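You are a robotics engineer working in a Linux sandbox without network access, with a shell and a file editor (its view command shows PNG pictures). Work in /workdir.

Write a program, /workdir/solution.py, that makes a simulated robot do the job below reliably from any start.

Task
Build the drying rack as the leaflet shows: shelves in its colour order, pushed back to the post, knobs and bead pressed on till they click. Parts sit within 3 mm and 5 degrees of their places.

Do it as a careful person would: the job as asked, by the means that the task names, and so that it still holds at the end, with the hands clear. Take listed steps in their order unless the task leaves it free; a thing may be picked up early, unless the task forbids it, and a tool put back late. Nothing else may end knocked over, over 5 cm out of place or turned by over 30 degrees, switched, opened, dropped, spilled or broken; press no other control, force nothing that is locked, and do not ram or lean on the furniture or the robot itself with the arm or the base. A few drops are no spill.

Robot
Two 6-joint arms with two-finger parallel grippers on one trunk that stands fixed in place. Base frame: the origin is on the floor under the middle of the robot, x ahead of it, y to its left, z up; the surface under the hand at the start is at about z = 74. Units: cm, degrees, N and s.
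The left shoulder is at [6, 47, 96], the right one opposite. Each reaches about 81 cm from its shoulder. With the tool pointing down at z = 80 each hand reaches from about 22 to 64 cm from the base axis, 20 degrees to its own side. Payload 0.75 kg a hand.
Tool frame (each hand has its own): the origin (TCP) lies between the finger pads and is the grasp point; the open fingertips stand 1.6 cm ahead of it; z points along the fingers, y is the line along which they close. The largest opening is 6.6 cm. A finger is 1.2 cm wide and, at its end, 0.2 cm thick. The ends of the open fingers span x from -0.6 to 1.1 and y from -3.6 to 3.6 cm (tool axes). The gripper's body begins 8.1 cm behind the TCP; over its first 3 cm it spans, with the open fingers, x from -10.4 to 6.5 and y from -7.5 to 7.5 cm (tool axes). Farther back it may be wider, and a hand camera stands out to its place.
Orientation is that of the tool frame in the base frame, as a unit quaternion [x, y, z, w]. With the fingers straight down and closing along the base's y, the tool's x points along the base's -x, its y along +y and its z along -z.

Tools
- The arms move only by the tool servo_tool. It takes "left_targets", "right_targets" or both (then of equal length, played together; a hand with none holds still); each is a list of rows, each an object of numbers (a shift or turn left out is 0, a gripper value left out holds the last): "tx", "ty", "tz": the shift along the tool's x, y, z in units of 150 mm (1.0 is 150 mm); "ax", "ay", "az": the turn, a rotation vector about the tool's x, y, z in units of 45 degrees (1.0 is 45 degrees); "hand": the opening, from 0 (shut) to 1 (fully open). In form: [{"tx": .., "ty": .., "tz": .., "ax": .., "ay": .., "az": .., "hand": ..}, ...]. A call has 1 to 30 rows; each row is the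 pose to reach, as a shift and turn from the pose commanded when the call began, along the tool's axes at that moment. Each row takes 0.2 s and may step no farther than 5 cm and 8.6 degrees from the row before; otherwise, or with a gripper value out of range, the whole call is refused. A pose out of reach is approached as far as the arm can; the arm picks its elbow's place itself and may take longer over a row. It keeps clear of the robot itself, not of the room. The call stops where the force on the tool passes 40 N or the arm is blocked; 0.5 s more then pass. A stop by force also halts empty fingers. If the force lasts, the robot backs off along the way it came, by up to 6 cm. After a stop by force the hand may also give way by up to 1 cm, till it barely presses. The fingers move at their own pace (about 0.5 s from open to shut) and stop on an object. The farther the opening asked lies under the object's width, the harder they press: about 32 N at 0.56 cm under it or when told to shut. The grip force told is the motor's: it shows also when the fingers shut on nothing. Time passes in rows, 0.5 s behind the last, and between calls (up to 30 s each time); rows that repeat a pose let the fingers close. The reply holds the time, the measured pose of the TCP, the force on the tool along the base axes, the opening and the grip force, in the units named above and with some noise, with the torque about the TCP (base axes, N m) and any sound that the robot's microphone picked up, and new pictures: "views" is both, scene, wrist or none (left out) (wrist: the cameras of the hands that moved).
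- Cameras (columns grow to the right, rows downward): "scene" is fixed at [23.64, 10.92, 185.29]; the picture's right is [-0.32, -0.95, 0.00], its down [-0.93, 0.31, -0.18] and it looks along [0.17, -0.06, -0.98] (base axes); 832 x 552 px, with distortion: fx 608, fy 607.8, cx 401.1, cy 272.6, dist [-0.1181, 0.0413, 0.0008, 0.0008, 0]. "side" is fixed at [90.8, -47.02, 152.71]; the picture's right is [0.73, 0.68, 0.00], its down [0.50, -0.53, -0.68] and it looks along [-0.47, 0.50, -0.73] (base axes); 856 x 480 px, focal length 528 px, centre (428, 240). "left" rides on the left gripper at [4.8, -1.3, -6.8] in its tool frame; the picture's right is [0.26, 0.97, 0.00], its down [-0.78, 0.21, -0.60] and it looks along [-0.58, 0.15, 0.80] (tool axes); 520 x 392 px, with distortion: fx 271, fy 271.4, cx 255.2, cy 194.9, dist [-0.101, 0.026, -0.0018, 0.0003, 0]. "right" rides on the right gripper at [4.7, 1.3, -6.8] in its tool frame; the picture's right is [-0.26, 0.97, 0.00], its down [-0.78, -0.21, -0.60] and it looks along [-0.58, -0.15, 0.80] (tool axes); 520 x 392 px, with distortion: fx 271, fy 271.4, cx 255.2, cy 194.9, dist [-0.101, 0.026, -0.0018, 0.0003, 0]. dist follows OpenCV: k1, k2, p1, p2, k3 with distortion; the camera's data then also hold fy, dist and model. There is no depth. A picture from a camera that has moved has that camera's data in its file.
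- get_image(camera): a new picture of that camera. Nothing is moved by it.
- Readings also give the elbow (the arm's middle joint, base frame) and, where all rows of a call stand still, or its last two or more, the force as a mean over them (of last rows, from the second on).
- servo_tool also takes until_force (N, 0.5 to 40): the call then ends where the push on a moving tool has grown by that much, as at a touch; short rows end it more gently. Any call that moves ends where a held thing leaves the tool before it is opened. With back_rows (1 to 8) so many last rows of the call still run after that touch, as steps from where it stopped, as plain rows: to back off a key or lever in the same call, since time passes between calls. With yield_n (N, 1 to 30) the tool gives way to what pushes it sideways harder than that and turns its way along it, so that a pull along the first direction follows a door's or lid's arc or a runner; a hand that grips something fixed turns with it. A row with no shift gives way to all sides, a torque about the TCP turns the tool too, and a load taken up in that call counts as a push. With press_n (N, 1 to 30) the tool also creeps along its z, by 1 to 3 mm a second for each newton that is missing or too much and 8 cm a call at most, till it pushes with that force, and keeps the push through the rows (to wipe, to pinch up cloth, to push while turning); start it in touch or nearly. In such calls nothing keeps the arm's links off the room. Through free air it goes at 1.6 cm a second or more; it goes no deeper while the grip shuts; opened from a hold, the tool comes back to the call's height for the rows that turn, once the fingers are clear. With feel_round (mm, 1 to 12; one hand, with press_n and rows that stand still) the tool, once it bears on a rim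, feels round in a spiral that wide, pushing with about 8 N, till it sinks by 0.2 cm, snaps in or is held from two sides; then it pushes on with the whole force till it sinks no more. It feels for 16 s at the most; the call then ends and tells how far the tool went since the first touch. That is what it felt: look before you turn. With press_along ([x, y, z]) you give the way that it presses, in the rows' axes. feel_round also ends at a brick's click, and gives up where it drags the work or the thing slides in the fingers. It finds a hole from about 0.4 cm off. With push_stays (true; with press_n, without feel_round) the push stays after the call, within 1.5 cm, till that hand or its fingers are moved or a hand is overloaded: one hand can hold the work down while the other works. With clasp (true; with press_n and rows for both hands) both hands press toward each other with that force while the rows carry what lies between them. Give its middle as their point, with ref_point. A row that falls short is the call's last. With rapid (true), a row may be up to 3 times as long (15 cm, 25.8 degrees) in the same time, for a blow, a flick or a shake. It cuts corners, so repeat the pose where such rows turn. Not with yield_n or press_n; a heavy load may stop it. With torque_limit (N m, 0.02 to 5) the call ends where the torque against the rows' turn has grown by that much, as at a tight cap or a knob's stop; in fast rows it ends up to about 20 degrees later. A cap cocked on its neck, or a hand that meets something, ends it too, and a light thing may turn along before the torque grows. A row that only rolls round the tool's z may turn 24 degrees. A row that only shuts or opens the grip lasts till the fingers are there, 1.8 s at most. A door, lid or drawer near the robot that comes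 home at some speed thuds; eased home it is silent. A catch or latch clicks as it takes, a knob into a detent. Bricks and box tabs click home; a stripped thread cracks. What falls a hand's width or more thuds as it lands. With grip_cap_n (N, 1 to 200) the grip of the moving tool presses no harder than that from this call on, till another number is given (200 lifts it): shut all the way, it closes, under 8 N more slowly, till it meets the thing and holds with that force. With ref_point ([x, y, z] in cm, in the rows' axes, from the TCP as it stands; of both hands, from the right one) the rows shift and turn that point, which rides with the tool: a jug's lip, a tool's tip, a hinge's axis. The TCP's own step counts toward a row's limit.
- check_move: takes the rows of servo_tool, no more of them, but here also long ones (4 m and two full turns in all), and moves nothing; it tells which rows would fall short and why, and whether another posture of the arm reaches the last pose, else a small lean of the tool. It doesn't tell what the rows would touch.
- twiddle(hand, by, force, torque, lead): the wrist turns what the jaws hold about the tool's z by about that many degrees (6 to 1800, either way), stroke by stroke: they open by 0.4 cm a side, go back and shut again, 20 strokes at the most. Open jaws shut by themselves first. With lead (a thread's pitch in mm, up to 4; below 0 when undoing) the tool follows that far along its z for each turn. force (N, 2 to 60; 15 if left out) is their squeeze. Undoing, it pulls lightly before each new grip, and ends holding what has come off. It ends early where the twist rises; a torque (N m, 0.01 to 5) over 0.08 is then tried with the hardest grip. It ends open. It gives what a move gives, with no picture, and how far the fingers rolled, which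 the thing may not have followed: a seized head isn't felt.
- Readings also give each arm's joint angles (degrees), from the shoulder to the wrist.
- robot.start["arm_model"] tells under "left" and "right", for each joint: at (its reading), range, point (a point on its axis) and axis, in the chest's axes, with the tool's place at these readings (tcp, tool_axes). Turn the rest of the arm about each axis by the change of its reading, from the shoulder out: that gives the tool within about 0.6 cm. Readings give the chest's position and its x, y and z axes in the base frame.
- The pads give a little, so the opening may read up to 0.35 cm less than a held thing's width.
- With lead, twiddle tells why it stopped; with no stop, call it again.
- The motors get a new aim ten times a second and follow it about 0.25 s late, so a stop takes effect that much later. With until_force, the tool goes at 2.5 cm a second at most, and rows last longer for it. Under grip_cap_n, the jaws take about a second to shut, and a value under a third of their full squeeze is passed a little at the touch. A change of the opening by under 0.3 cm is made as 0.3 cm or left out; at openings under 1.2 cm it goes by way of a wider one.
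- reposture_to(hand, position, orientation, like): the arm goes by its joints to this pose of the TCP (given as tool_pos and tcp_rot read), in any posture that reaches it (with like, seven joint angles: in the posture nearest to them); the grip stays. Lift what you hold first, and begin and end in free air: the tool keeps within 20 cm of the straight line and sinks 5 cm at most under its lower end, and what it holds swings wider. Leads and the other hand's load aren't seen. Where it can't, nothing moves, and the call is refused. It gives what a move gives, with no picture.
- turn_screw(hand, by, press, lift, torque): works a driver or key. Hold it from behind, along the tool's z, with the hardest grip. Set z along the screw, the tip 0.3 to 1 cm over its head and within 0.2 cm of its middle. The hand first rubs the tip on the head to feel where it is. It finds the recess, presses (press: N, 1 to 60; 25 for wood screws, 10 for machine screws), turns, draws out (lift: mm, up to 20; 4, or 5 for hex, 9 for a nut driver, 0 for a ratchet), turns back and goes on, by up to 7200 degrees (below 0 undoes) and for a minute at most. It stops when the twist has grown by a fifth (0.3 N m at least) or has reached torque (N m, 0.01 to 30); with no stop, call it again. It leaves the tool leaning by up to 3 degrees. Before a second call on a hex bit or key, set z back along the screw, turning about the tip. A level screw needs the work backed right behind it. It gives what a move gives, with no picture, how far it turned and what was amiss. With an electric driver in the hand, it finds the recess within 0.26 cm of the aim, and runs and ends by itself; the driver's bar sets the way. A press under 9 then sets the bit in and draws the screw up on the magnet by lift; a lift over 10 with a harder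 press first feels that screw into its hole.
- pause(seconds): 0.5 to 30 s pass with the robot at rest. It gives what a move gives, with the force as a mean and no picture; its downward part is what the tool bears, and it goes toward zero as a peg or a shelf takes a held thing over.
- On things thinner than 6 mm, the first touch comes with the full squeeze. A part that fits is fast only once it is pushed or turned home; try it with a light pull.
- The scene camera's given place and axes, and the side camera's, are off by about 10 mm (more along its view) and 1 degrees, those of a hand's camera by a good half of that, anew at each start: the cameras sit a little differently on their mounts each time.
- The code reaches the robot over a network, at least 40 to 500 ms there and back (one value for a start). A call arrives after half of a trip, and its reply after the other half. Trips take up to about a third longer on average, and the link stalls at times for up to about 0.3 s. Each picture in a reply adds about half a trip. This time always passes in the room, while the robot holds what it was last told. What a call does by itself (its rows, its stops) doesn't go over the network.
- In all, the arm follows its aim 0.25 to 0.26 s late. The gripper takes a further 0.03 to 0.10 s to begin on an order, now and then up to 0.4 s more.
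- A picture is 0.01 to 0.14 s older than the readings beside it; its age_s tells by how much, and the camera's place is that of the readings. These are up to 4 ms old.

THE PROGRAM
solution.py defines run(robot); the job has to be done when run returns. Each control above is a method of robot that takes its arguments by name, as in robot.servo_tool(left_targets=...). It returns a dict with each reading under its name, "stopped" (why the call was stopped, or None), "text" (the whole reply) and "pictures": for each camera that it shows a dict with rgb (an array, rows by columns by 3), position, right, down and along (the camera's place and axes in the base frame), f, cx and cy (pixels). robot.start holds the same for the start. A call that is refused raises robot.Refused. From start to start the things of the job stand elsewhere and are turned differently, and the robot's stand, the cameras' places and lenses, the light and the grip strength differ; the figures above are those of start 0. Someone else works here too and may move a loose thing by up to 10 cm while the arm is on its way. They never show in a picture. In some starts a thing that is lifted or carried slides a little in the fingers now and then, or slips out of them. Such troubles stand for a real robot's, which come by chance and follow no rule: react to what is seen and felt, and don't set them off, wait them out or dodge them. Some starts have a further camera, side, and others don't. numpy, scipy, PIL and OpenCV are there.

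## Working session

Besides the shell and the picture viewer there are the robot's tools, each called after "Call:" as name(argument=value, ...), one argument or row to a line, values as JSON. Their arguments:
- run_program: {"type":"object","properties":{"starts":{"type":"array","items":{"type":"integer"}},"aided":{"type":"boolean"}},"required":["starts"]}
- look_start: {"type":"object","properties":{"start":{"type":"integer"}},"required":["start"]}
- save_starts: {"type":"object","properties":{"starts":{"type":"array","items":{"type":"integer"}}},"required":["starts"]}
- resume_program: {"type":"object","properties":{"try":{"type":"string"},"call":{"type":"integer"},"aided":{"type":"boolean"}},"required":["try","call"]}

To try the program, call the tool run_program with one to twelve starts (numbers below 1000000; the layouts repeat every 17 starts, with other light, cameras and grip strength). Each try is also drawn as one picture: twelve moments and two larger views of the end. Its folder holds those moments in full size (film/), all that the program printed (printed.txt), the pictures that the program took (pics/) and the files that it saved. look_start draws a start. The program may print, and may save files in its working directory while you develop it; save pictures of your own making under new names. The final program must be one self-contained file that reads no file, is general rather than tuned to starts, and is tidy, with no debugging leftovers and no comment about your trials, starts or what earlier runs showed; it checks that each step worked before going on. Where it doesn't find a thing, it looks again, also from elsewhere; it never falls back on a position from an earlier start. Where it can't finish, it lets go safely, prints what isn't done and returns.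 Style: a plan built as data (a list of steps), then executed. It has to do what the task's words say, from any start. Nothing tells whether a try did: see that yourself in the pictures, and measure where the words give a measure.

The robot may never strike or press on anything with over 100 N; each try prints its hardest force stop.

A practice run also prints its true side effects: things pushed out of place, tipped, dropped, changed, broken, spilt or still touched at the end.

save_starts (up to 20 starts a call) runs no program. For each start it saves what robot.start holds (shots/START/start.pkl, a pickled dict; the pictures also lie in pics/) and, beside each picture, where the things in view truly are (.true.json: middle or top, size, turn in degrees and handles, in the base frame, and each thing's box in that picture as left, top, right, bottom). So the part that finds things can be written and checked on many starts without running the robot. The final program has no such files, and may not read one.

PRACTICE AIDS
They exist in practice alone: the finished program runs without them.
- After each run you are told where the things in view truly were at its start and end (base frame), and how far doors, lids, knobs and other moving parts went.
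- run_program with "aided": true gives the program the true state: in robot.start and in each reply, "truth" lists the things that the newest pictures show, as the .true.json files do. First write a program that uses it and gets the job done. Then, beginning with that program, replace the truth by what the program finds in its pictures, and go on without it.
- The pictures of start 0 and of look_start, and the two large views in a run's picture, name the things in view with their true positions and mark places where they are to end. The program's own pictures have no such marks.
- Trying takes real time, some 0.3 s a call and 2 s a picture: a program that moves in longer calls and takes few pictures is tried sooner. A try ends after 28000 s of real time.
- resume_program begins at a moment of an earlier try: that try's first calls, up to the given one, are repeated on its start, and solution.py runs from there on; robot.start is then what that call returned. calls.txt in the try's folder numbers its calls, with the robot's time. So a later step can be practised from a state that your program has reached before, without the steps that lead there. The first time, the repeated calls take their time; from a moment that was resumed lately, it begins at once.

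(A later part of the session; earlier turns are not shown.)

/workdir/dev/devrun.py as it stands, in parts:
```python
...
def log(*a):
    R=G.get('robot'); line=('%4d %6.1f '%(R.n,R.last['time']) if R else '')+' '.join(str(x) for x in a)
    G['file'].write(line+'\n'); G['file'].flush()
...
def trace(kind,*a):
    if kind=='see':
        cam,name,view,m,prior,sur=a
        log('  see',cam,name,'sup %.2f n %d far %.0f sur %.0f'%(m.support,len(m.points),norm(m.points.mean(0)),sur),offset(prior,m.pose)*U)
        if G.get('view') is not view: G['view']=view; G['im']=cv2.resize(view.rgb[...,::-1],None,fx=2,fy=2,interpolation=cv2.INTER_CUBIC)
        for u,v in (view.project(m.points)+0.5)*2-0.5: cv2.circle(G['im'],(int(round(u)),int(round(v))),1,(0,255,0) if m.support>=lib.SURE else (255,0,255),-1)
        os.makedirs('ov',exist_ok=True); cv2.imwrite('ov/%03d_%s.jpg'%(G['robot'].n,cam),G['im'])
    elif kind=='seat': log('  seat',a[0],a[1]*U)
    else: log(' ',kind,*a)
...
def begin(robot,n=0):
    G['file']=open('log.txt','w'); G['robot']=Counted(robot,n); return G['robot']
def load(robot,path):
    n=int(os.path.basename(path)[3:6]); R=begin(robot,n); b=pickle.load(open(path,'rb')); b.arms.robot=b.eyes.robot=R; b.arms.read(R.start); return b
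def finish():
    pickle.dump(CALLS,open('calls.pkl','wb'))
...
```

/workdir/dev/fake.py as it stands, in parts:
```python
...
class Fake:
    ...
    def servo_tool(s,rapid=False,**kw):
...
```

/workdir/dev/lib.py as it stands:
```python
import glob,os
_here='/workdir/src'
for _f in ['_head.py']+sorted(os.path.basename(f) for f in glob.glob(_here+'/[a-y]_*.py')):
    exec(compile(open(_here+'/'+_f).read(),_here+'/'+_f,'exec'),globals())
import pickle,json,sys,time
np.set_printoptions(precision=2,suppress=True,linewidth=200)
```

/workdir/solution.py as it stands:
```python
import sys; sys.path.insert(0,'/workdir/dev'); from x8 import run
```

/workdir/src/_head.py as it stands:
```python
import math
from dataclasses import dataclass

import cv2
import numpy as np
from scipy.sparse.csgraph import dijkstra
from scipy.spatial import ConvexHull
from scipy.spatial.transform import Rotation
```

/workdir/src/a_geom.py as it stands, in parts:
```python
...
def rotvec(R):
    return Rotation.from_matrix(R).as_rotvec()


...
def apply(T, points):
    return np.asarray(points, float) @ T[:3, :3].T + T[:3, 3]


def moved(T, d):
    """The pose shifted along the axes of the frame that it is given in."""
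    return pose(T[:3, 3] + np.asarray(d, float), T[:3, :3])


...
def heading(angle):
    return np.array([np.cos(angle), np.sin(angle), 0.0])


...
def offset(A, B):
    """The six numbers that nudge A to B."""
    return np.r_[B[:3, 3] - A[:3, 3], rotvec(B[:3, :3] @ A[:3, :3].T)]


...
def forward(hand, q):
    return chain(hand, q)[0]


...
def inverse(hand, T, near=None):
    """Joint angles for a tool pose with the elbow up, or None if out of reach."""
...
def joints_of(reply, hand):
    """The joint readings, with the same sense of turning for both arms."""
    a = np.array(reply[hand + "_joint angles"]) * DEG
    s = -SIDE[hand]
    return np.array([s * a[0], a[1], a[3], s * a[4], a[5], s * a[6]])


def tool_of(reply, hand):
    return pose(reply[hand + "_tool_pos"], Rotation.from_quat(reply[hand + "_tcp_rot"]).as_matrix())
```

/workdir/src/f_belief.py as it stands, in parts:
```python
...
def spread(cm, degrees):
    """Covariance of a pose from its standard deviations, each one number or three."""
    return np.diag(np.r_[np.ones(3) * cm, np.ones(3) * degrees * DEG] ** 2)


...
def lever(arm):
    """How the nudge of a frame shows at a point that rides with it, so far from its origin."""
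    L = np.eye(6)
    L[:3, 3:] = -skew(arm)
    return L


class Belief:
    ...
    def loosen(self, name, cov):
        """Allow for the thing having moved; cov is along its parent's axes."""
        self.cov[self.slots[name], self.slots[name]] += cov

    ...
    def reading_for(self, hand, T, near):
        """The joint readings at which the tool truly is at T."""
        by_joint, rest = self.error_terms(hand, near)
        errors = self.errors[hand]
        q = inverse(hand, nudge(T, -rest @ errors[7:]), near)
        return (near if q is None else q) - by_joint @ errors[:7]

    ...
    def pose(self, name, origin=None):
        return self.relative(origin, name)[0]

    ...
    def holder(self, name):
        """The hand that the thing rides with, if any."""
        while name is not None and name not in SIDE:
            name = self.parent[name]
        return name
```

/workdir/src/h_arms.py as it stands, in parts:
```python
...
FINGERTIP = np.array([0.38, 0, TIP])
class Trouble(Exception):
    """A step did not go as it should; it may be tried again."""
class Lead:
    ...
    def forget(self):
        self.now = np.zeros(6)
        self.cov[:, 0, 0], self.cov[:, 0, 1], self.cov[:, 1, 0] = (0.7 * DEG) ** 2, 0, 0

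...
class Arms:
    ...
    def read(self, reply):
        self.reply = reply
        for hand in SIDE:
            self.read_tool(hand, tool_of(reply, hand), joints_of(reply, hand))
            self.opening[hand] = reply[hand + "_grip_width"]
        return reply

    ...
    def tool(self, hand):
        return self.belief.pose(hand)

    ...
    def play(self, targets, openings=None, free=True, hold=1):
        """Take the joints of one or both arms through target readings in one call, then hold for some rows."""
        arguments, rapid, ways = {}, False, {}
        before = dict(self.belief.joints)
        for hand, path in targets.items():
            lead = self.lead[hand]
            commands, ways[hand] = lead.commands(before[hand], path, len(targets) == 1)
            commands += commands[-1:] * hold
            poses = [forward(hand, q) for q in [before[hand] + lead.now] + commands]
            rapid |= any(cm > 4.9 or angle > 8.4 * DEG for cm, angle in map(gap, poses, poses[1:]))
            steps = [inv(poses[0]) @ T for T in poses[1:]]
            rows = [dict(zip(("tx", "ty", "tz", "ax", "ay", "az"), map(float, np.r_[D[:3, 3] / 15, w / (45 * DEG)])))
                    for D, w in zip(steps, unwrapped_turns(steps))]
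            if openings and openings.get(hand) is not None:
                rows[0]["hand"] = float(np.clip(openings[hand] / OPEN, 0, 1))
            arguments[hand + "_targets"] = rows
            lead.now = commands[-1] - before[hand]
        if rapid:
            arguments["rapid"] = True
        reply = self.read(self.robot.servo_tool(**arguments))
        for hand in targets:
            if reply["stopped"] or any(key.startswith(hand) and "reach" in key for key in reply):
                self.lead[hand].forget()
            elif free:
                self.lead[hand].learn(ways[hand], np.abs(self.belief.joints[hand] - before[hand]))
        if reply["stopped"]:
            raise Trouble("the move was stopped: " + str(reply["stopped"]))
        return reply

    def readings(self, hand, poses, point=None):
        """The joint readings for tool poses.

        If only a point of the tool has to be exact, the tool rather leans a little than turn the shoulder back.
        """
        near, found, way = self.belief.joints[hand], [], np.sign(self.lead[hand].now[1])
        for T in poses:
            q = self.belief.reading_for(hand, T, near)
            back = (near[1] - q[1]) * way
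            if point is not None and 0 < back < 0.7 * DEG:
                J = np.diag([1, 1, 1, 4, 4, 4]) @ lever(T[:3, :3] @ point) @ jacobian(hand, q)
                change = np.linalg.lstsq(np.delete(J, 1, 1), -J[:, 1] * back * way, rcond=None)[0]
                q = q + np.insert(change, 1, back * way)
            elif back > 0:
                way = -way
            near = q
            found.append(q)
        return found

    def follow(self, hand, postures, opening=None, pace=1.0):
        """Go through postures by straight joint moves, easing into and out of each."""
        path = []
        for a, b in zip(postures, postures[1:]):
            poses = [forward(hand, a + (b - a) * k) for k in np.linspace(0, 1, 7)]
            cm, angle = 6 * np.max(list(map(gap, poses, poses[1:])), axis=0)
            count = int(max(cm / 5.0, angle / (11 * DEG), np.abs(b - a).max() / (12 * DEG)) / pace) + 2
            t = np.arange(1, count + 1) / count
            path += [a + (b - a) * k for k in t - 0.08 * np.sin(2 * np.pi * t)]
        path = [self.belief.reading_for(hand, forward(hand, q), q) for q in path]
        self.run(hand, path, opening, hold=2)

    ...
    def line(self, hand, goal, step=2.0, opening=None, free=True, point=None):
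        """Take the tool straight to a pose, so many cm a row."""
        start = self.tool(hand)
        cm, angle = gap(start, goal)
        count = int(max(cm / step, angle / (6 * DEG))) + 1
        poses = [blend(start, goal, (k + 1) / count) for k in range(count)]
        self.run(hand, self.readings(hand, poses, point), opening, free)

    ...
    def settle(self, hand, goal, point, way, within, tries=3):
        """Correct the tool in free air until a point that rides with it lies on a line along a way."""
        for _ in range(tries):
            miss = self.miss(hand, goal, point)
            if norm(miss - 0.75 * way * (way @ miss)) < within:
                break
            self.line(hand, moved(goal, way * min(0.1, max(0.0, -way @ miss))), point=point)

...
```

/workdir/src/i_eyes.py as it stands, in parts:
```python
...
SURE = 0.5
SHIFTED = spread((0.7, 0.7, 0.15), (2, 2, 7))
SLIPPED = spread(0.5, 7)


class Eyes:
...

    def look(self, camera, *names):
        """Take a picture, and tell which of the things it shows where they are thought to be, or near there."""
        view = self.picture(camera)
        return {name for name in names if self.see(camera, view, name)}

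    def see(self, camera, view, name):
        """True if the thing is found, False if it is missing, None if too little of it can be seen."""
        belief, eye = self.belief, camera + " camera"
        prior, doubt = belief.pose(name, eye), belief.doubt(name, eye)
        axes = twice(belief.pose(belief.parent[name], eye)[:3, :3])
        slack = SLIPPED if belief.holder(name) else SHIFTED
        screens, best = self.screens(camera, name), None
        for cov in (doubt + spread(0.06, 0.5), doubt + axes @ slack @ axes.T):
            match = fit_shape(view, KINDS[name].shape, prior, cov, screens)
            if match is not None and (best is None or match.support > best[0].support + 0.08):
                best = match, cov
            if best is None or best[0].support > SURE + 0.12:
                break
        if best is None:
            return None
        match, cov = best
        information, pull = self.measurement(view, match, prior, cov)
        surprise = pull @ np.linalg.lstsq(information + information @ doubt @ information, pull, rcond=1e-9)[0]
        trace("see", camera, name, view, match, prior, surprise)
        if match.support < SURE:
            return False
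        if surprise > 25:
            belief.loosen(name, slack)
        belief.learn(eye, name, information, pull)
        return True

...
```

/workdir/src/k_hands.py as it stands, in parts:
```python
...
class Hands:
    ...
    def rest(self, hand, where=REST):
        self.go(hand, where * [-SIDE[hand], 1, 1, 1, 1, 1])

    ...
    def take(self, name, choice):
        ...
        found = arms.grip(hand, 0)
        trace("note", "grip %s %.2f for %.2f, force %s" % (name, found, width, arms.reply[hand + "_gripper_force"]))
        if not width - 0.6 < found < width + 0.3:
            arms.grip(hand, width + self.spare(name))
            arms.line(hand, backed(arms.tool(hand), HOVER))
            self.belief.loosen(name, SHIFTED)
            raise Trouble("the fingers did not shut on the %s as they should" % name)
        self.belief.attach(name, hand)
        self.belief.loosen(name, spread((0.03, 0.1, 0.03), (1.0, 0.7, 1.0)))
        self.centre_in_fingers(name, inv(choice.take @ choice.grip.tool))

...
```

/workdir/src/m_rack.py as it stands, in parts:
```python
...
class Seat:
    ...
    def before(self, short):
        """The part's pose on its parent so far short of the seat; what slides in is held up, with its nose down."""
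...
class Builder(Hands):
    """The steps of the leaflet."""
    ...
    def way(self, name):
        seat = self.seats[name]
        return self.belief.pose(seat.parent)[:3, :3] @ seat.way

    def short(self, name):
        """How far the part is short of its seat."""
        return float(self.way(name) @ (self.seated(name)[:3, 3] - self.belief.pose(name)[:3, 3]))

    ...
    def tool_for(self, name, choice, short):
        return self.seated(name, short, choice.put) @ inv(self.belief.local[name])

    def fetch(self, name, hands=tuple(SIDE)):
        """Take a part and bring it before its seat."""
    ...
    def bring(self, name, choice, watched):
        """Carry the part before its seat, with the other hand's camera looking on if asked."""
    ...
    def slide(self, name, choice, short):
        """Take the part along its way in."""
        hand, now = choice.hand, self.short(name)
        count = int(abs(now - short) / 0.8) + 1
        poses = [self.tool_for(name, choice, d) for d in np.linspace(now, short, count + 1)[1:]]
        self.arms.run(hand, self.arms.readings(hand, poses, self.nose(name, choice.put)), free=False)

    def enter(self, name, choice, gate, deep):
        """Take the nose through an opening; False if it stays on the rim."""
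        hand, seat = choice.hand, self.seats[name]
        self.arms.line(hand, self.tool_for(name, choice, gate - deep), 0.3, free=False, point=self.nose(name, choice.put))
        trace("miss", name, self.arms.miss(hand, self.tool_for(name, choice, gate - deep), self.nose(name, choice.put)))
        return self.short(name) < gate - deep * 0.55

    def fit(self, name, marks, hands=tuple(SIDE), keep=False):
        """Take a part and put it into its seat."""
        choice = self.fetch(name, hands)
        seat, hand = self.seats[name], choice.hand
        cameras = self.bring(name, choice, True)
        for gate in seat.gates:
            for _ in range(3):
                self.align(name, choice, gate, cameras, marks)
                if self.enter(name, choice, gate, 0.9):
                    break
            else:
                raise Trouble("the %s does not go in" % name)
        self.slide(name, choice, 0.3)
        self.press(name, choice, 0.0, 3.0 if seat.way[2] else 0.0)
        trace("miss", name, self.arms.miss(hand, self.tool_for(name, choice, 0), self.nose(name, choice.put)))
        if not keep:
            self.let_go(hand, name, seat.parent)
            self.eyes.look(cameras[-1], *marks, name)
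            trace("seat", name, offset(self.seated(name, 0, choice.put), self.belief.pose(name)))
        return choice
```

```bash
cd /workdir/src; python - <<'E'
import re
def sub(f,a,b):
    s=open(f).read(); assert a in s,(f,a); open(f,'w').write(s.replace(a,b,1))
sub('f_belief.py','''        """The joint readings at which the tool truly is at T."""''','''        """The joint readings at which the tool truly is at T, or None if it cannot get there."""''')
sub('f_belief.py','''        return (near if q is None else q) - by_joint @ errors[:7]''','''        return None if q is None else q - by_joint @ errors[:7]''')
sub('h_arms.py','''            q = self.belief.reading_for(hand, T, near)
            back''','''            q = self.reading(hand, T, near)
            back''')
sub('h_arms.py','''    def readings(self, hand, poses, point=None):''','''    def reading(self, hand, T, near):
        q = self.belief.reading_for(hand, T, near)
        if q is None or (q < JOINT_LOW).any() or (q > JOINT_HIGH).any():
            raise Trouble("out of the %s arm's reach" % hand)
        return q

    def readings(self, hand, poses, point=None):''')
sub('h_arms.py','''self.belief.reading_for(hand, forward(hand, q), q) for q in path]''','''self.reading(hand, forward(hand, q), q) for q in path]''')
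sub('h_arms.py','''        reply = self.read(self.robot.servo_tool(**arguments))
''','''        try:
            reply = self.read(self.robot.servo_tool(**arguments))
        except self.robot.Refused as refusal:
            for hand in targets:
                self.lead[hand].forget()
            raise Trouble("the move was refused: %s" % refusal) from refusal
''')
sub('i_eyes.py','''SLIPPED = spread(0.5, 7)
''','''SLIPPED = spread((0.9, 0.05, 1.1), (1.5, 8, 1.5))
''')
sub('i_eyes.py','''    def look(self, camera, *names):''','''    def in_fingers(self, name, cov):
        """The covariance of a held thing's pose that comes of its moving about the fingertips."""
        arm = lever(self.belief.local[name][:3, 3] - FINGERTIP)
        return arm @ cov @ arm.T

    def look(self, camera, *names):''')
sub('i_eyes.py','''        slack = SLIPPED if belief.holder(name) else SHIFTED
''','''        held = belief.parent[name] in SIDE
        slack = self.in_fingers(name, SLIPPED) if held else SHIFTED
''')
sub('i_eyes.py','''            if best is None or best[0].support > SURE + 0.12:''','''            if best is None or best[0].support > SURE + (0.25 if held else 0.12):''')
sub('k_hands.py','''self.belief.loosen(name, spread((0.03, 0.1, 0.03), (1.0, 0.7, 1.0)))''','''self.belief.loosen(name, self.eyes.in_fingers(name, spread((0.03, 0.1, 0.03), (1.0, 0.7, 1.0))))''')
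s=open('m_rack.py').read()
a=s.index("    def enter(self"); b=s.index("    def fit(self")
s=s[:a]+'''    def creep(self, name, choice, gate, aside):
        """Take the nose through an opening in short moves; False if it stays on the rim."""
        hand, arms, nose = choice.hand, self.arms, self.nose(name, choice.put)

        def goal(deep):
            return moved(self.tool_for(name, choice, gate - deep), aside)

        arms.line(hand, goal(-0.6), point=nose)
        arms.line(hand, goal(-0.4), point=nose)
        arms.settle(hand, goal(-0.35), nose, self.way(name), 0.08)
        for deep in (-0.2, -0.05, 0.1, 0.25, 0.45, 0.7):
            arms.line(hand, goal(deep), free=deep < -0.1, point=nose)
            trace("nose", self, name, choice, gate, deep)
            if self.short(name) > gate - deep + 0.3:
                return False
        return True

'''+s[b:]
open('m_rack.py','w').write(s)
sub('../dev/devrun.py',"""    elif kind=='seat':""","""    elif kind=='nose':
        b,name,ch,gate,deep=a; seat=b.seats[name]; P=b.belief.pose(name,seat.parent)@inv(ch.put); S=seat.before(gate)
        log('  nose %5.2f'%deep,apply(P,seat.nose)-apply(S,seat.nose),offset(S,P)[3:]/DEG,b.arms.reply[ch.hand+'_contact_force'])
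    elif kind=='seat':""")
E
cd ../dev; cat > x8.py <<'E'
from devrun import *
def run(robot):
    b=load(robot,'/workdir/runs/010_start9/ck_034_left_panel.pkl'); A=b.arms; name='left panel'; marks=['base']
    try:
      choice=b.fetch(name); hand=choice.hand; cams=b.bring(name,choice,True); seat=b.seats[name]; gate=seat.gates[0]
      for o in [(0,0),(0.15,0),(-0.15,0),(0,0.15),(0,-0.15),(0.3,0),(-0.3,0),(0,0.3),(0,-0.3)]:
        b.slide(name,choice,gate+1.0)
        b.belief.loosen('base',spread((0.03,0.03,0),(0,0,0.2))); b.belief.loosen(name,b.eyes.in_fingers(name,spread(0.02,(0.1,0.4,0.1))))
        for c in cams: b.eyes.look(c,'base',name)
        log('--- offset',o); ok=b.creep(name,choice,gate,b.belief.pose('base')[:3,:3]@np.r_[o,0]); log('IN' if ok else 'blocked')
        b.eyes.look(cams[1],'base',name); trace('nose',b,name,choice,gate,9)
    except Exception: log(traceback.format_exc())
    finish()
E
ls ../runs/010_start9/*.pkl
```

```text
../runs/010_start9/calls.pkl
../runs/010_start9/ck_000_survey.pkl
../runs/010_start9/ck_009_base.pkl
../runs/010_start9/ck_034_left_panel.pkl
```

Call:
resume_program(
  try="010_start9",
  call=34,
  aided=true,
)

```text
start 9: the program ran to its end; ended at 178 s after 131 calls; force stops 0; side effects: dry side0 is still touched; picture: runs/014_start9/film.png
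truly, at the start (base frame, cm): rack base middle [41.2, -5.2, 75.0], turned 16.0 degrees; side panel middle [49.0, 38.1, 85.4], turned -90.0 degrees; side panel middle [49.0, -44.1, 85.4], turned 90.0 degrees; stop post middle [45.5, 14.5, 82.1], turned -90.0 degrees; yoke middle [51.8, -30.0, 76.0], turned -90.0 degrees; handle rod middle [52.1, 22.9, 76.1], turned 0.0 degrees; slatted shelf middle [32.2, 18.7, 75.5], turned -90.0 degrees; slatted shelf middle [31.5, -40.8, 75.5], turned -166.0 degrees; slatted shelf middle [31.5, 39.2, 75.5], turned -159.0 degrees; slatted shelf middle [32.2, -24.7, 75.5], turned -90.0 degrees; end bead middle [45.2, -20.5, 75.7], turned -180.0 degrees; shelf knob middle [48.1, 29.5, 75.5], turned 117.0 degrees; shelf knob middle [43.1, -27.6, 75.5], turned -152.0 degrees; shelf knob middle [56.3, 12.9, 75.2], turned -53.0 degrees; shelf knob middle [43.1, -48.7, 74.9], turned -56.0 degrees; rack board middle [39.0, -32.0, 75.1], turned -90.0 degrees
truly, at the end (base frame, cm): rack base middle [44.8, 0.5, 75.0], turned -89.0 degrees; side panel middle [43.8, 6.2, 86.6], turned -90.0 degrees; side panel middle [49.0, -44.1, 85.4], turned 90.0 degrees; stop post middle [45.5, 14.5, 82.1], turned -90.0 degrees; yoke middle [51.8, -30.0, 76.0], turned -90.0 degrees; handle rod middle [52.1, 22.9, 76.1], turned 0.0 degrees; slatted shelf middle [32.2, 18.7, 75.5], turned -90.0 degrees; slatted shelf middle [31.5, -40.8, 75.5], turned -166.0 degrees; slatted shelf middle [31.5, 39.2, 75.5], turned -159.0 degrees; slatted shelf middle [32.2, -24.7, 75.5], turned -90.0 degrees; end bead middle [45.2, -20.5, 75.7], turned -180.0 degrees; shelf knob middle [48.1, 29.5, 75.5], turned 117.0 degrees; shelf knob middle [43.1, -27.6, 75.5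], turned -152.0 degrees; shelf knob middle [56.3, 12.9, 75.2], turned -53.0 degrees; shelf knob middle [43.1, -48.7, 74.9], turned -56.0 degrees; rack board middle [39.0, 26.0, 75.1], turned -90.0 degrees
```

```bash
cd /workdir/runs; grep -v "see " 014_start9/log.txt | cut -c13-150 | grep -v "nose -0.20" | tail -80; grep "see.*base" 014_start9/log.txt | head -4
```

```text
  note choice left panel left cost 0.05 grip 0.05
  miss take [ 0.09 -0.08  0.07]
  note grip left panel 0.86 for 0.86, force 30.1
--- offset (0, 0)
  nose -0.05 [ 0.2  -0.11  0.11] [-0.04 -0.36 -0.14] [10.0, -9.7, 3.5]
  nose  0.10 [ 0.25 -0.06  0.12] [ 0.19 -0.62  0.02] [-0.9, 2.0, -1.1]
  nose  0.25 [ 0.32 -0.03  0.1 ] [ 0.07 -0.6  -0.06] [-8.9, 10.2, -1.3]
blocked
  nose  9.00 [ 0.19 -0.    0.12] [ 0.1  -0.21 -0.1 ] [-8.9, 10.2, -1.3]
--- offset (0.15, 0)
  nose -0.05 [ 0.37 -0.09  0.22] [-0.18 -0.32  0.24] [0.4, -1.1, 1.8]
  nose  0.10 [ 0.26 -0.08 -0.04] [ 0.05 -0.07 -0.14] [3.5, -3.4, 6.5]
  nose  0.25 [ 0.24 -0.03 -0.04] [ 0.17  0.04 -0.13] [1.1, -1.7, 5.0]
  nose  0.45 [ 0.53  0.   -0.05] [ 0.16 -0.43 -0.07] [3.1, -4.7, 12.7]
blocked
  nose  9.00 [ 0.16 -0.1  -0.07] [-0.19  0.81  0.02] [3.1, -4.7, 12.7]
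--- offset (-0.15, 0)
  nose -0.05 [-0.15  0.01  0.04] [-0.02 -0.12  0.02] [10.1, -12.8, 1.7]
  nose  0.10 [-0.13 -0.06 -0.13] [ 0.09 -0.25 -0.05] [9.2, -11.1, 0.6]
  nose  0.25 [-0.16 -0.11 -0.58] [ 0.08 -0.27 -0.02] [7.0, -8.8, -1.1]
  nose  0.45 [-0.24 -0.17 -0.58] [-0.04 -0.12 -0.22] [-0.7, 0.8, -6.8]
  nose  0.70 [-0.17 -0.15 -0.72] [-0.04 -0.23 -0.25] [9.1, -9.6, 0.6]
IN
  nose  9.00 [-0.04 -0.11 -0.72] [-0.02 -0.45 -0.22] [9.1, -9.6, 0.6]
--- offset (0, 0.15)
  nose -0.05 [0.25 0.17 0.05] [ 0.06 -0.2   0.02] [3.5, -3.9, 9.9]
  nose  0.10 [0.21 0.17 0.05] [ 0.05 -0.05 -0.19] [2.3, -4.5, 7.9]
  nose  0.25 [0.21 0.17 0.05] [ 0.05 -0.05 -0.19] [2.8, -4.5, 8.4]
blocked
  nose  9.00 [0.15 0.12 0.07] [-0.05  0.04 -0.18] [2.8, -4.5, 8.4]
--- offset (0, -0.15)
  nose -0.05 [-0.06 -0.05  0.09] [ 0.1  -0.02 -0.  ] [10.4, -13.1, 1.3]
  nose  0.10 [ 0.08 -0.17 -0.2 ] [ 0.22 -0.17  0.03] [11.0, -11.3, 0.1]
  nose  0.25 [ 0.07 -0.11 -0.36] [ 0.21 -0.15 -0.1 ] [9.0, -10.9, 0.4]
  nose  0.45 [ 0.01 -0.14 -0.66] [ 0.2  -0.15 -0.15] [10.3, -12.5, -0.3]
  nose  0.70 [ 0.05 -0.18 -0.66] [ 0.09 -0.3   0.18] [4.8, -5.4, -1.4]
IN
  nose  9.00 [ 0.1  -0.16 -0.67] [ 0.09 -0.35  0.2 ] [4.8, -5.4, -1.4]
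--- offset (0.3, 0)
  nose -0.05 [0.28 0.   0.07] [-0.11  0.26 -0.12] [1.6, -2.8, 3.3]
  nose  0.10 [0.32 0.   0.07] [-0.11  0.13 -0.03] [-3.3, 4.2, 1.8]
  nose  0.25 [0.32 0.05 0.07] [-0.11  0.12  0.09] [0.2, -2.8, 4.0]
blocked
  nose  9.00 [ 0.31 -0.02  0.08] [-0.27  0.15  0.1 ] [0.2, -2.8, 4.0]
--- offset (-0.3, 0)
  nose -0.05 [-0.2   0.04  0.12] [ 0.34 -0.38  0.07] [9.4, -9.9, 0.3]
  nose  0.10 [-0.16  0.1   0.12] [ 0.44 -0.6   0.02] [3.9, -4.2, 0.3]
  nose  0.25 [-0.16  0.12  0.12] [ 0.44 -0.42 -0.52] [-7.7, 8.0, 0.8]
blocked
  nose  9.00 [-0.18  0.    0.1 ] [ 0.19 -0.37 -0.54] [-7.7, 8.0, 0.8]
--- offset (0, 0.3)
  nose -0.05 [0.11 0.42 0.05] [ 0.18 -0.07 -0.35] [5.1, -5.3, 10.2]
  nose  0.10 [0.13 0.4  0.04] [ 0.18 -0.22 -0.04] [5.9, -7.9, 12.9]
  nose  0.25 [0.13 0.4  0.04] [ 0.18 -0.22 -0.04] [-2.5, 1.4, 9.1]
  nose  0.45 [0.23 0.49 0.04] [ 0.29 -0.34 -0.05] [3.0, -6.3, 13.8]
blocked
  nose  9.00 [0.14 0.39 0.06] [ 0.08 -0.16 -0.06] [3.0, -6.3, 13.8]
--- offset (0, -0.3)
  nose -0.05 [ 0.07 -0.38  0.16] [ 0.06 -0.32 -0.12] [10.0, -10.3, 0.6]
  nose  0.10 [ 0.14 -0.32  0.14] [ 0.27 -0.55 -0.18] [10.8, -10.7, 1.9]
  nose  0.25 [ 0.17 -0.23  0.01] [ 0.29 -0.22 -0.12] [-8.0, 9.2, -1.3]
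  nose  0.45 [ 0.21  0.04 -0.01] [ 0.63 -0.35 -0.05] [3.6, -4.5, 9.1]
blocked
  nose  9.00 [ 0.19 -0.09 -0.03] [ 0.3  -0.3  -0.05] [3.6, -4.5, 9.1]
  47   75.0   see left base sup 0.88 n 111 far 30 sur 2 [ 0.09 -0.29 -0.22  0.48  0.19  0.15]
  48   75.0   see right base sup 0.71 n 238 far 21 sur 5 [-0.07 -0.06  0.07  0.03 -0.82 -0.19]
  58   84.9   see right base sup 0.78 n 190 far 20 sur 2 [ 0.01 -0.01  0.03 -0.01 -0.33 -0.15]
  60   86.5   see left base sup 0.89 n 115 far 30 sur 4 [ 0.06 -0.01  0.05  0.03  0.47  0.28]
```

```bash
cd /workdir/dev; cat t17.py; python t17.py 014_start9 14 52 left
```

```text
from lib import *
def track(run,lo,hi,hand,show=True):
    C=pickle.load(open(f'/workdir/runs/{run}/calls.pkl','rb')); cmd=None; out=[]
    layout=int(run.split('start')[1]); st=pickle.load(open(f'/workdir/shots/{layout%17}/start.pkl','rb'))
    cmd=tool_of(st,hand); q=inverse(hand,cmd,joints_of(st,hand)); qc=q
    for n,k,kw,r in C:
        if k!='servo_tool': continue
        rows=kw.get(hand+'_targets'); qn=inverse(hand,tool_of(r,hand),joints_of(r,hand))
        if rows:
            row=rows[-1]; new=cmd@pose(np.array([row.get(a,0) for a in('tx','ty','tz')])*15,rot(np.array([row.get(a,0) for a in('ax','ay','az')])*45*DEG))
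            qcn=inverse(hand,new,qn)
            out.append((n,len(rows),qcn-qc,qn-q,qcn-qn,r,qn))
            if lo<=n<=hi and show: print(n,len(rows),'dc',(qcn-qc)/DEG,'dq',(qn-q)/DEG,'lead',(qcn-qn)/DEG,'F',r[hand+'_contact_force'])
            cmd,qc=new,qcn
        q=qn
    return out
if __name__=='__main__': track(sys.argv[1],int(sys.argv[2]),int(sys.argv[3]),sys.argv[4])
35 8 dc [22.09  2.88  7.41  6.38 -9.82 -9.  ] dq [ 40.95  -7.42  18.9   -2.28 -20.86  39.36] lead [-18.86  10.31 -11.5    8.66  11.04 -48.36] F [-7.8, 2.0, -0.7]
37 4 dc [ 0.73  0.03  4.92 -0.58 -5.16  0.13] dq [ 0.54  1.44  2.53 -0.69 -4.3   0.58] lead [-18.67   8.89  -9.11   8.78  10.17 -48.8 ] F [-0.1, -0.6, 2.9]
38 3 dc [ 0.37  0.52  1.72  0.41 -1.89 -0.32] dq [ 0.17  1.23  0.83  0.22 -2.13 -0.15] lead [-18.47   8.17  -8.22   8.96  10.41 -48.97] F [1.2, -0.5, 3.4]
39 4 dc [ 0.34  0.8   2.11  0.17 -2.8   0.15] dq [ 0.16  1.29  1.67  0.05 -2.93  0.04] lead [-18.29   7.69  -7.78   9.09  10.54 -48.86] F [0.5, -0.6, 3.5]
40 2 dc [-0.04  0.28 -0.86  0.2   0.34  0.2 ] dq [ 0.07  0.23  0.02 -0.09  0.    0.47] lead [-18.4    7.74  -8.66   9.39  10.88 -49.12] F [-8.3, 1.3, -0.3]
41 1 dc [0. 0. 0. 0. 0. 0.] dq [-0.06  0.16 -0.27  0.13  0.23 -0.24] lead [-18.33   7.58  -8.39   9.26  10.65 -48.89] F [-8.2, 0.9, -0.1]
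42 6 dc [-0.64 -1.61 -5.67  0.62  6.03  0.63] dq [-0.13 -1.03 -3.31 -0.05  5.01  0.14] lead [-18.84   7.   -10.75   9.93  11.67 -48.39] F [0.8, 0.1, -5.6]Traceback (most recent call last):
  File "/workdir/dev/t17.py", line 17, in <module>
    if __name__=='__main__': track(sys.argv[1],int(sys.argv[2]),int(sys.argv[3]),sys.argv[4])
                             ~~~~~^^^^^^^^^^^^^^^^^^^^^^^^^^^^^^^^^^^^^^^^^^^^^^^^^^^^^^^^^^^
  File "/workdir/dev/t17.py", line 12, in track
    out.append((n,len(rows),qcn-qc,qn-q,qcn-qn,r,qn))
                            ~~~^~~
TypeError: unsupported operand type(s) for -: 'NoneType' and 'float'
```

```bash
cd /workdir/dev; cat > t23.py <<'E'
from lib import *
def track(run,lo,hi,hand):
    C=pickle.load(open(f'/workdir/runs/{run}/calls.pkl','rb')); cmd=None; out=[]
    for n,k,kw,r in C:
        if k!='servo_tool' or not lo<=n<=hi: continue
        rows=kw.get(hand+'_targets'); T=tool_of(r,hand); qn=inverse(hand,T,joints_of(r,hand))
        if cmd is None: cmd=T; qc=qn
        elif rows:
            row=rows[-1]; new=cmd@pose(np.array([row.get(a,0) for a in('tx','ty','tz')])*15,rot(np.array([row.get(a,0) for a in('ax','ay','az')])*45*DEG))
            qcn=inverse(hand,new,qn); out.append((n,len(rows),qcn-qc,qn-q,qcn-qn,r,qn)); cmd,qc=new,qcn
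        q=qn
    return out
if __name__=='__main__':
    h=sys.argv[4]
    for n,k,dc,dq,lead,r,q in track(sys.argv[1],int(sys.argv[2]),int(sys.argv[3]),h): print(n,k,'dc',dc[:5]/DEG,'dq',dq[:5]/DEG,'lead',lead[:5]/DEG,r[h+'_contact_force'])
    print(q/DEG)
E
python t23.py 014_start9 46 88 left
```

```text
49 3 dc [-0.25 -2.23  1.81 -0.46 -1.  ] dq [-0.04 -0.53  2.12 -0.   -1.43] lead [-0.21 -1.7  -0.31 -0.45  0.42] [11.1, -9.6, 4.5]
50 2 dc [-0.06 -0.47  0.25 -0.51 -0.28] dq [ 0.02 -0.02  0.02 -0.16 -0.  ] lead [-0.29 -2.14 -0.08 -0.8   0.14] [12.2, -11.4, 2.8]
51 2 dc [-0.06 -0.29  0.4  -0.25 -0.44] dq [ 0.01 -0.28  0.48 -0.39 -0.47] lead [-0.35 -2.15 -0.16 -0.67  0.17] [11.9, -11.2, 3.3]
52 2 dc [-0.04 -0.06 -0.   -0.01 -0.03] dq [-0.02  0.   -0.01  0.01  0.01] lead [-0.37 -2.22 -0.15 -0.68  0.14] [8.6, -6.6, 1.5]
53 2 dc [-0.03 -0.06  0.   -0.01 -0.03] dq [-0.1  -0.46  0.77 -0.13 -0.64] lead [-0.3  -1.82 -0.92 -0.56  0.75] [9.2, -8.0, 2.1]
54 2 dc [ 0.29  0.   -0.37  0.29 -0.06] dq [ 0.01  0.05 -0.17 -0.16  0.11] lead [-0.02 -1.87 -1.12 -0.1   0.58] [0.4, 0.4, -5.0]
55 2 dc [ 0.   -0.01  0.99  0.11 -0.54] dq [-0.02 -0.01  0.11  0.01 -0.26] lead [ 0.   -1.86 -0.24  0.01  0.3 ] [10.0, -9.7, 3.5]
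56 2 dc [-0.   -0.    0.32  0.01 -0.32] dq [ 0.   -0.42  0.76  0.03 -0.67] lead [ 0.   -1.45 -0.68 -0.02  0.65] [-0.9, 2.0, -1.1]
57 3 dc [-0.01  2.27 -1.01 -0.    0.4 ] dq [ 0.03  0.36 -0.62 -0.1   0.33] lead [-0.04  0.47 -1.08  0.07  0.72] [-8.9, 10.2, -1.3]
59 3 dc [ 0.1   0.02 -1.77 -0.65  1.81] dq [ 0.03  0.14 -1.37 -0.34  1.38] lead [ 0.03  0.35 -1.47 -0.24  1.15] [-9.7, 10.0, -4.3]
62 2 dc [-0.01 -0.1   0.31  0.12 -0.85] dq [ 0.07  0.21 -0.37  0.   -0.01] lead [-0.05  0.04 -0.8  -0.12  0.31] [-6.0, 4.5, -1.8]
63 2 dc [-0.29 -0.01  1.02  0.05 -0.27] dq [-0.01 -0.04  0.99 -0.01 -0.62] lead [-0.34  0.07 -0.77 -0.05  0.67] [2.4, -2.7, 1.2]
64 2 dc [-0.    0.   -0.34  0.05 -0.  ] dq [-0.    0.    0.04  0.01 -0.21] lead [-0.34  0.07 -1.15 -0.02  0.87] [1.9, -2.4, 0.9]
65 2 dc [ 0.    0.   -0.04  0.04  0.07] dq [-0.08 -0.03  0.    0.01  0.03] lead [-0.26  0.11 -1.19  0.01  0.91] [-2.6, 4.0, -1.8]
66 2 dc [ 0.28 -0.    0.02  0.02  0.01] dq [ 0.06  0.18 -0.58 -0.02  0.72] lead [-0.05 -0.08 -0.59  0.05  0.2 ] [-9.4, 9.7, -4.7]
67 2 dc [-0.   -0.01  0.47  0.03 -0.27] dq [ 0.01 -0.11  0.21  0.33 -0.24] lead [-0.06  0.02 -0.34 -0.26  0.18] [-3.0, 2.7, -1.5]
68 2 dc [-0.   -0.01  0.51 -0.4  -0.48] dq [ 0.    0.02  0.18 -0.47 -0.39] lead [-0.07 -0.   -0.   -0.18  0.09] [0.4, -1.1, 1.8]
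69 2 dc [-0.29  0.    0.25  0.39 -0.27] dq [-0.15 -0.12  0.73  0.33 -0.59] lead [-0.2   0.12 -0.48 -0.12  0.41] [3.5, -3.4, 6.5]
70 2 dc [ 0.28 -0.01  0.36  0.   -0.34] dq [-0.06  0.05 -0.08  0.17  0.05] lead [ 0.14  0.06 -0.05 -0.29  0.03] [1.1, -1.7, 5.0]
71 2 dc [-0.    0.02  0.34 -0.37 -0.36] dq [ 0.05  0.01  0.02 -0.3  -0.38] lead [ 0.09  0.08  0.28 -0.35  0.04] [3.1, -4.7, 12.7]
73 4 dc [ 0.36 -3.73 -0.44 -0.59  0.58] dq [ 0.3  -1.09  0.65 -0.5   0.08] lead [ 0.14 -2.57 -0.81 -0.44  0.54] [0.0, -0.2, -6.0]
76 2 dc [-0.    0.31  0.8   0.61 -0.22] dq [ 0.05  0.05  0.13  0.24 -0.08] lead [ 0.1  -2.3  -0.13 -0.07  0.4 ] [9.4, -9.7, 0.3]
77 2 dc [ 0.05 -0.09  0.41  0.02 -0.35] dq [ 0.04 -0.08  0.6  -0.   -0.52] lead [ 0.11 -2.31 -0.32 -0.05  0.56] [10.3, -10.1, 1.2]
78 2 dc [ 0.03 -0.03  0.25  0.02 -0.24] dq [-0.06  0.02  0.19  0.08 -0.12] lead [ 0.2  -2.36 -0.26 -0.12  0.45] [10.0, -10.8, 1.1]
79 2 dc [ 0.05 -0.04  0.01 -0.38  0.3 ] dq [ 0.07  0.04  0.04 -0.02  0.08] lead [ 0.19 -2.44 -0.29 -0.48  0.67] [9.7, -11.3, 0.4]
80 2 dc [ 0.03 -0.05 -0.   -0.    0.  ] dq [0. 0. 0. 0. 0.] lead [ 0.22 -2.49 -0.29 -0.48  0.68] [9.6, -11.4, -0.8]
81 2 dc [ 0.03 -0.04  0.09 -0.   -0.38] dq [ 0.02  0.02 -0.03 -0.    0.01] lead [ 0.22 -2.55 -0.17 -0.48  0.28] [4.9, -5.7, -2.4]
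82 2 dc [ 0.02 -0.03  0.28  0.39 -0.29] dq [ 0.15 -0.31  0.61 -0.08 -0.55] lead [ 0.1  -2.28 -0.5  -0.01  0.55] [10.1, -12.8, 1.7]
83 2 dc [-0.33 -0.01  0.52  0.02 -0.47] dq [-0.07 -0.34  0.93  0.02 -0.75] lead [-0.16 -1.94 -0.91 -0.01  0.83] [9.2, -11.1, 0.6]
84 2 dc [-0.   -0.01  0.92  0.01 -0.77] dq [-0.   -0.07  1.    0.01 -0.93] lead [-0.16 -1.89 -0.99 -0.02  0.99] [7.0, -8.8, -1.1]
85 2 dc [ 0.    0.   -0.14  0.01 -0.19] dq [ 0.01  0.03 -0.08 -0.02  0.21] lead [-0.17 -1.91 -1.05  0.02  0.59] [-0.7, 0.8, -6.8]
86 2 dc [-0.   -0.01  1.1   0.01 -0.78] dq [ 0.02  0.08  0.14 -0.08 -0.3 ] lead [-0.19 -2.   -0.09  0.11  0.11] [9.1, -9.6, 0.6]
88 5 dc [-0.14  2.59 -5.5  -0.31  4.85] dq [-0.14  0.28 -4.07  0.06  4.03] lead [-0.19  0.3  -1.52 -0.26  0.93] [-8.6, 9.5, -3.7]
[-46.99  35.97  54.56   1.6   83.54 -48.81]
```

```bash
cd /workdir/dev; cat > x9.py <<'E'
from devrun import *
def run(robot):
    R=begin(robot); b=Builder(R); A=b.arms; h='left'; b.rest('right')
    b.go(h,np.array([-47,30,56,2,83,-49])*DEG); out=[]
    def go(D,n=1):
        rows=[dict(zip(("tx","ty","tz","ax","ay","az"),map(float,np.r_[D[:3]*(k+1)/n/15,D[3:]*(k+1)/n/45]))) for k in range(n)]
        return R.servo_tool(left_targets=rows+rows[-1:])
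    T=A.tool(h); Rm=T[:3,:3].T; rad=heading(-47*DEG); tan=heading(43*DEG)
    for nm,d,step in (('in',np.r_[Rm@-rad,0,0,0],0.02),('tan',np.r_[Rm@tan,0,0,0],0.02),('pitch',np.r_[0,0,0,Rm@tan],0.05),('roll',np.r_[0,0,0,0,0,1],0.05)):
        r=go(d*step*100,6); T0=tool_of(r,h); line=[]
        for k in range(22):
            r=go(d*step); D=inv(T0)@tool_of(r,h); line.append(np.r_[D[:3,3],rotvec(D[:3,:3])/DEG]@d)
        log(nm,step,np.array(line))
    finish()
E
cd ..; echo "import sys; sys.path.insert(0,'/workdir/dev'); from x9 import run" > solution.py
```

```text
(no output)
```

Call:
run_program(
  starts=[15],
  aided=true,
)

```text
start 15: the program ran to its end; ended at 101 s after 94 calls; force stops 0; side effects: none; picture: runs/015_start15/film.png
truly, at the start (base frame, cm): rack base middle [49.6, -3.4, 75.0], turned -90.0 degrees; side panel middle [49.0, 38.1, 85.4], turned -90.0 degrees; side panel middle [49.0, -44.1, 85.4], turned 90.0 degrees; stop post middle [45.5, 14.5, 82.1], turned -90.0 degrees; yoke middle [51.8, -30.0, 76.0], turned -90.0 degrees; handle rod middle [52.1, 22.9, 76.1], turned 0.0 degrees; slatted shelf middle [32.2, 18.7, 75.5], turned -90.0 degrees; slatted shelf middle [32.2, -39.3, 75.5], turned -90.0 degrees; slatted shelf middle [31.0, 40.8, 75.5], turned 169.0 degrees; slatted shelf middle [32.2, -24.7, 75.5], turned -90.0 degrees; end bead middle [45.1, -20.5, 75.7], turned -180.0 degrees; shelf knob middle [46.1, 18.3, 75.5], turned 0.0 degrees; shelf knob middle [34.8, -13.0, 74.9], turned -35.0 degrees; shelf knob middle [58.1, 26.2, 74.9], turned 79.0 degrees; shelf knob middle [45.0, -36.0, 75.5], turned 90.0 degrees; rack board middle [39.0, 26.0, 75.1], turned -90.0 degrees
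truly, at the end (base frame, cm): rack base middle [49.6, -3.4, 75.0], turned -90.0 degrees; side panel middle [49.0, 38.1, 85.4], turned -90.0 degrees; side panel middle [49.0, -44.1, 85.4], turned 90.0 degrees; stop post middle [45.5, 14.5, 82.1], turned -90.0 degrees; yoke middle [51.8, -30.0, 76.0], turned -90.0 degrees; handle rod middle [52.1, 22.9, 76.1], turned 0.0 degrees; slatted shelf middle [32.2, 18.7, 75.5], turned -90.0 degrees; slatted shelf middle [32.2, -39.3, 75.5], turned -90.0 degrees; slatted shelf middle [31.0, 40.8, 75.5], turned 169.0 degrees; slatted shelf middle [32.2, -24.7, 75.5], turned -90.0 degrees; end bead middle [45.1, -20.5, 75.7], turned -180.0 degrees; shelf knob middle [46.1, 18.3, 75.5], turned 0.0 degrees; shelf knob middle [34.8, -13.0, 74.9], turned -35.0 degrees; shelf knob middle [58.1, 26.2, 74.9], turned 79.0 degrees; shelf knob middle [45.0, -36.0, 75.5], turned 90.0 degrees; rack board middle [39.0, 26.0, 75.1], turned -90.0 degrees
```

```bash
cd /workdir/dev; cat ../runs/015_start15/log.txt; python t23.py 015_start15 3 26 left | cut -c1-140
```

```text
  25   28.3 in 0.02 [0.   0.   0.   0.01 0.01 0.09 0.09 0.09 0.09 0.14 0.14 0.14 0.14 0.24 0.24 0.24 0.24 0.24 0.25 0.25 0.25 0.36]
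  48   52.6 tan 0.02 [0.   0.   0.06 0.06 0.06 0.11 0.11 0.18 0.18 0.18 0.27 0.27 0.27 0.27 0.28 0.28 0.35 0.35 0.42 0.44 0.44 0.53]
  71   76.9 pitch 0.05 [0.   0.   0.   0.09 0.17 0.17 0.34 0.34 0.34 0.34 0.66 0.66 0.66 0.66 0.66 0.91 0.91 0.91 0.91 0.91 0.91 0.91]
  94  101.1 roll 0.05 [0.   0.   0.   0.11 0.11 0.11 0.35 0.35 0.35 0.35 0.35 0.7  0.7  0.7  0.7  0.7  0.7  0.7  0.7  0.93 0.93 0.93]
4 2 dc [ 0.   -0.05  0.08  0.   -0.03] dq [0. 0. 0. 0. 0.] lead [ 0.   -0.05  0.08  0.   -0.03] [8.7, -9.5, 2.8]
5 2 dc [ 0.   -0.05  0.08  0.   -0.03] dq [0. 0. 0. 0. 0.] lead [ 0.   -0.09  0.15  0.   -0.06] [8.7, -9.9, 2.7]
6 2 dc [ 0.   -0.05  0.08  0.   -0.03] dq [0. 0. 0. 0. 0.] lead [ 0.   -0.14  0.23  0.   -0.09] [8.6, -9.7, 2.0]
7 2 dc [ 0.   -0.05  0.08  0.   -0.03] dq [ 0.01 -0.02  0.03 -0.   -0.01] lead [-0.01 -0.17  0.28  0.   -0.11] [8.9, -8.8, 2.5]
8 2 dc [ 0.   -0.05  0.08  0.   -0.03] dq [0. 0. 0. 0. 0.] lead [-0.01 -0.22  0.35  0.   -0.13] [9.1, -10.1, 2.0]
9 2 dc [ 0.   -0.05  0.08  0.   -0.03] dq [-0.02 -0.2   0.27  0.   -0.07] lead [ 0.01 -0.07  0.16 -0.   -0.09] [6.8, -7.5, 0.3]
10 2 dc [ 0.   -0.05  0.08  0.   -0.03] dq [0. 0. 0. 0. 0.] lead [ 0.01 -0.11  0.23 -0.   -0.12] [7.3, -6.7, 0.8]
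11 2 dc [ 0.   -0.05  0.08  0.   -0.03] dq [0. 0. 0. 0. 0.] lead [ 0.01 -0.16  0.31 -0.   -0.15] [6.6, -7.2, 0.7]
12 2 dc [ 0.   -0.05  0.08  0.   -0.03] dq [0. 0. 0. 0. 0.] lead [ 0.01 -0.21  0.39 -0.   -0.18] [6.9, -7.1, 1.8]
13 2 dc [ 0.   -0.05  0.08  0.   -0.03] dq [ 0.01 -0.12  0.14 -0.   -0.02] lead [ 0.01 -0.13  0.32  0.   -0.19] [8.4, -9.6, 2.7]
14 2 dc [ 0.   -0.05  0.08  0.   -0.03] dq [0. 0. 0. 0. 0.] lead [ 0.01 -0.18  0.4   0.   -0.22] [9.2, -9.1, 2.8]
15 2 dc [ 0.   -0.05  0.08  0.   -0.03] dq [0. 0. 0. 0. 0.] lead [ 0.01 -0.23  0.48  0.   -0.25] [9.0, -9.9, 1.9]
16 2 dc [ 0.   -0.05  0.08  0.   -0.03] dq [0. 0. 0. 0. 0.] lead [ 0.01 -0.27  0.55  0.   -0.28] [9.6, -9.3, 2.4]
17 2 dc [ 0.   -0.05  0.08  0.   -0.03] dq [-0.   -0.23  0.33  0.   -0.09] lead [ 0.01 -0.09  0.3  -0.   -0.21] [8.8, -9.2, 2.4]
18 2 dc [ 0.   -0.05  0.08  0.   -0.03] dq [ 0.04 -0.05  0.07 -0.08 -0.11] lead [-0.03 -0.08  0.3   0.08 -0.13] [7.8, -8.6, 2.6]
19 2 dc [ 0.   -0.05  0.08  0.   -0.03] dq [0. 0. 0. 0. 0.] lead [-0.03 -0.13  0.38  0.08 -0.16] [8.1, -8.9, 2.5]
20 2 dc [ 0.   -0.05  0.08  0.   -0.03] dq [0. 0. 0. 0. 0.] lead [-0.03 -0.17  0.45  0.08 -0.19] [6.8, -8.5, 2.1]
21 2 dc [ 0.   -0.05  0.07  0.   -0.03] dq [0. 0. 0. 0. 0.] lead [-0.03 -0.22  0.53  0.08 -0.22] [8.0, -9.2, 2.3]
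22 2 dc [ 0.   -0.05  0.07  0.   -0.03] dq [-0.03  0.04  0.04  0.08  0.  ] lead [ 0.   -0.31  0.56  0.   -0.25] [8.4, -8.8, 1.9]
23 2 dc [ 0.   -0.05  0.07  0.   -0.03] dq [0. 0. 0. 0. 0.] lead [ 0.   -0.35  0.63  0.   -0.28] [8.9, -9.6, 2.6]
24 2 dc [ 0.   -0.05  0.07  0.   -0.03] dq [0. 0. 0. 0. 0.] lead [ 0.   -0.4   0.71  0.   -0.31] [8.3, -10.4, 3.2]
25 2 dc [ 0.   -0.05  0.07  0.   -0.03] dq [-0.   -0.26  0.43  0.   -0.17] lead [ 0.01 -0.18  0.35 -0.   -0.17] [9.0, -9.0, 2.4]
26 7 dc [ 2.34  0.11 -0.18 -0.37 -0.01] dq [ 2.27 -0.08  0.11 -0.17 -0.1 ] lead [ 0.08  0.01  0.05 -0.19 -0.07] [2.1, -3.8, -1.1]
[-44.74  26.87  65.     1.93  79.24 -47.02]
```

```bash
cd /workdir/dev; cat > x9.py <<'E'
from devrun import *
def run(robot):
    R=begin(robot); b=Builder(R); A=b.arms; h='left'; b.rest('right')
    b.go(h,np.array([-47,30,56,2,83,-49])*DEG); out=[]
    def go(D,n=1,kick=0):
        Ds=[D*(k+1)/n for k in range(n)]
        if kick: Ds=Ds[:-1]+[D+np.r_[0,0,0,0,0,kick],D]
        rows=[dict(zip(("tx","ty","tz","ax","ay","az"),map(float,np.r_[E[:3]/15,E[3:]/45]))) for E in Ds]
        return R.servo_tool(left_targets=rows+rows[-1:])
    T=A.tool(h); Rm=T[:3,:3].T; rad=heading(-47*DEG); tan=heading(43*DEG)
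    for kick in (0.7,1.4):
      for nm,d,step in (('in',np.r_[Rm@-rad,0,0,0],0.02),('tan',np.r_[Rm@tan,0,0,0],0.02),('pitch',np.r_[0,0,0,Rm@tan],0.05)):
        r=go(d*step*100,6,kick); T0=tool_of(r,h); line=[]
        for k in range(14):
            r=go(d*step,1,kick); D=inv(T0)@tool_of(r,h); line.append(np.r_[D[:3,3],rotvec(D[:3,:3])/DEG]@d)
        log(kick,nm,step,np.array(line))
    finish()
E
```

```text
(no output)
```

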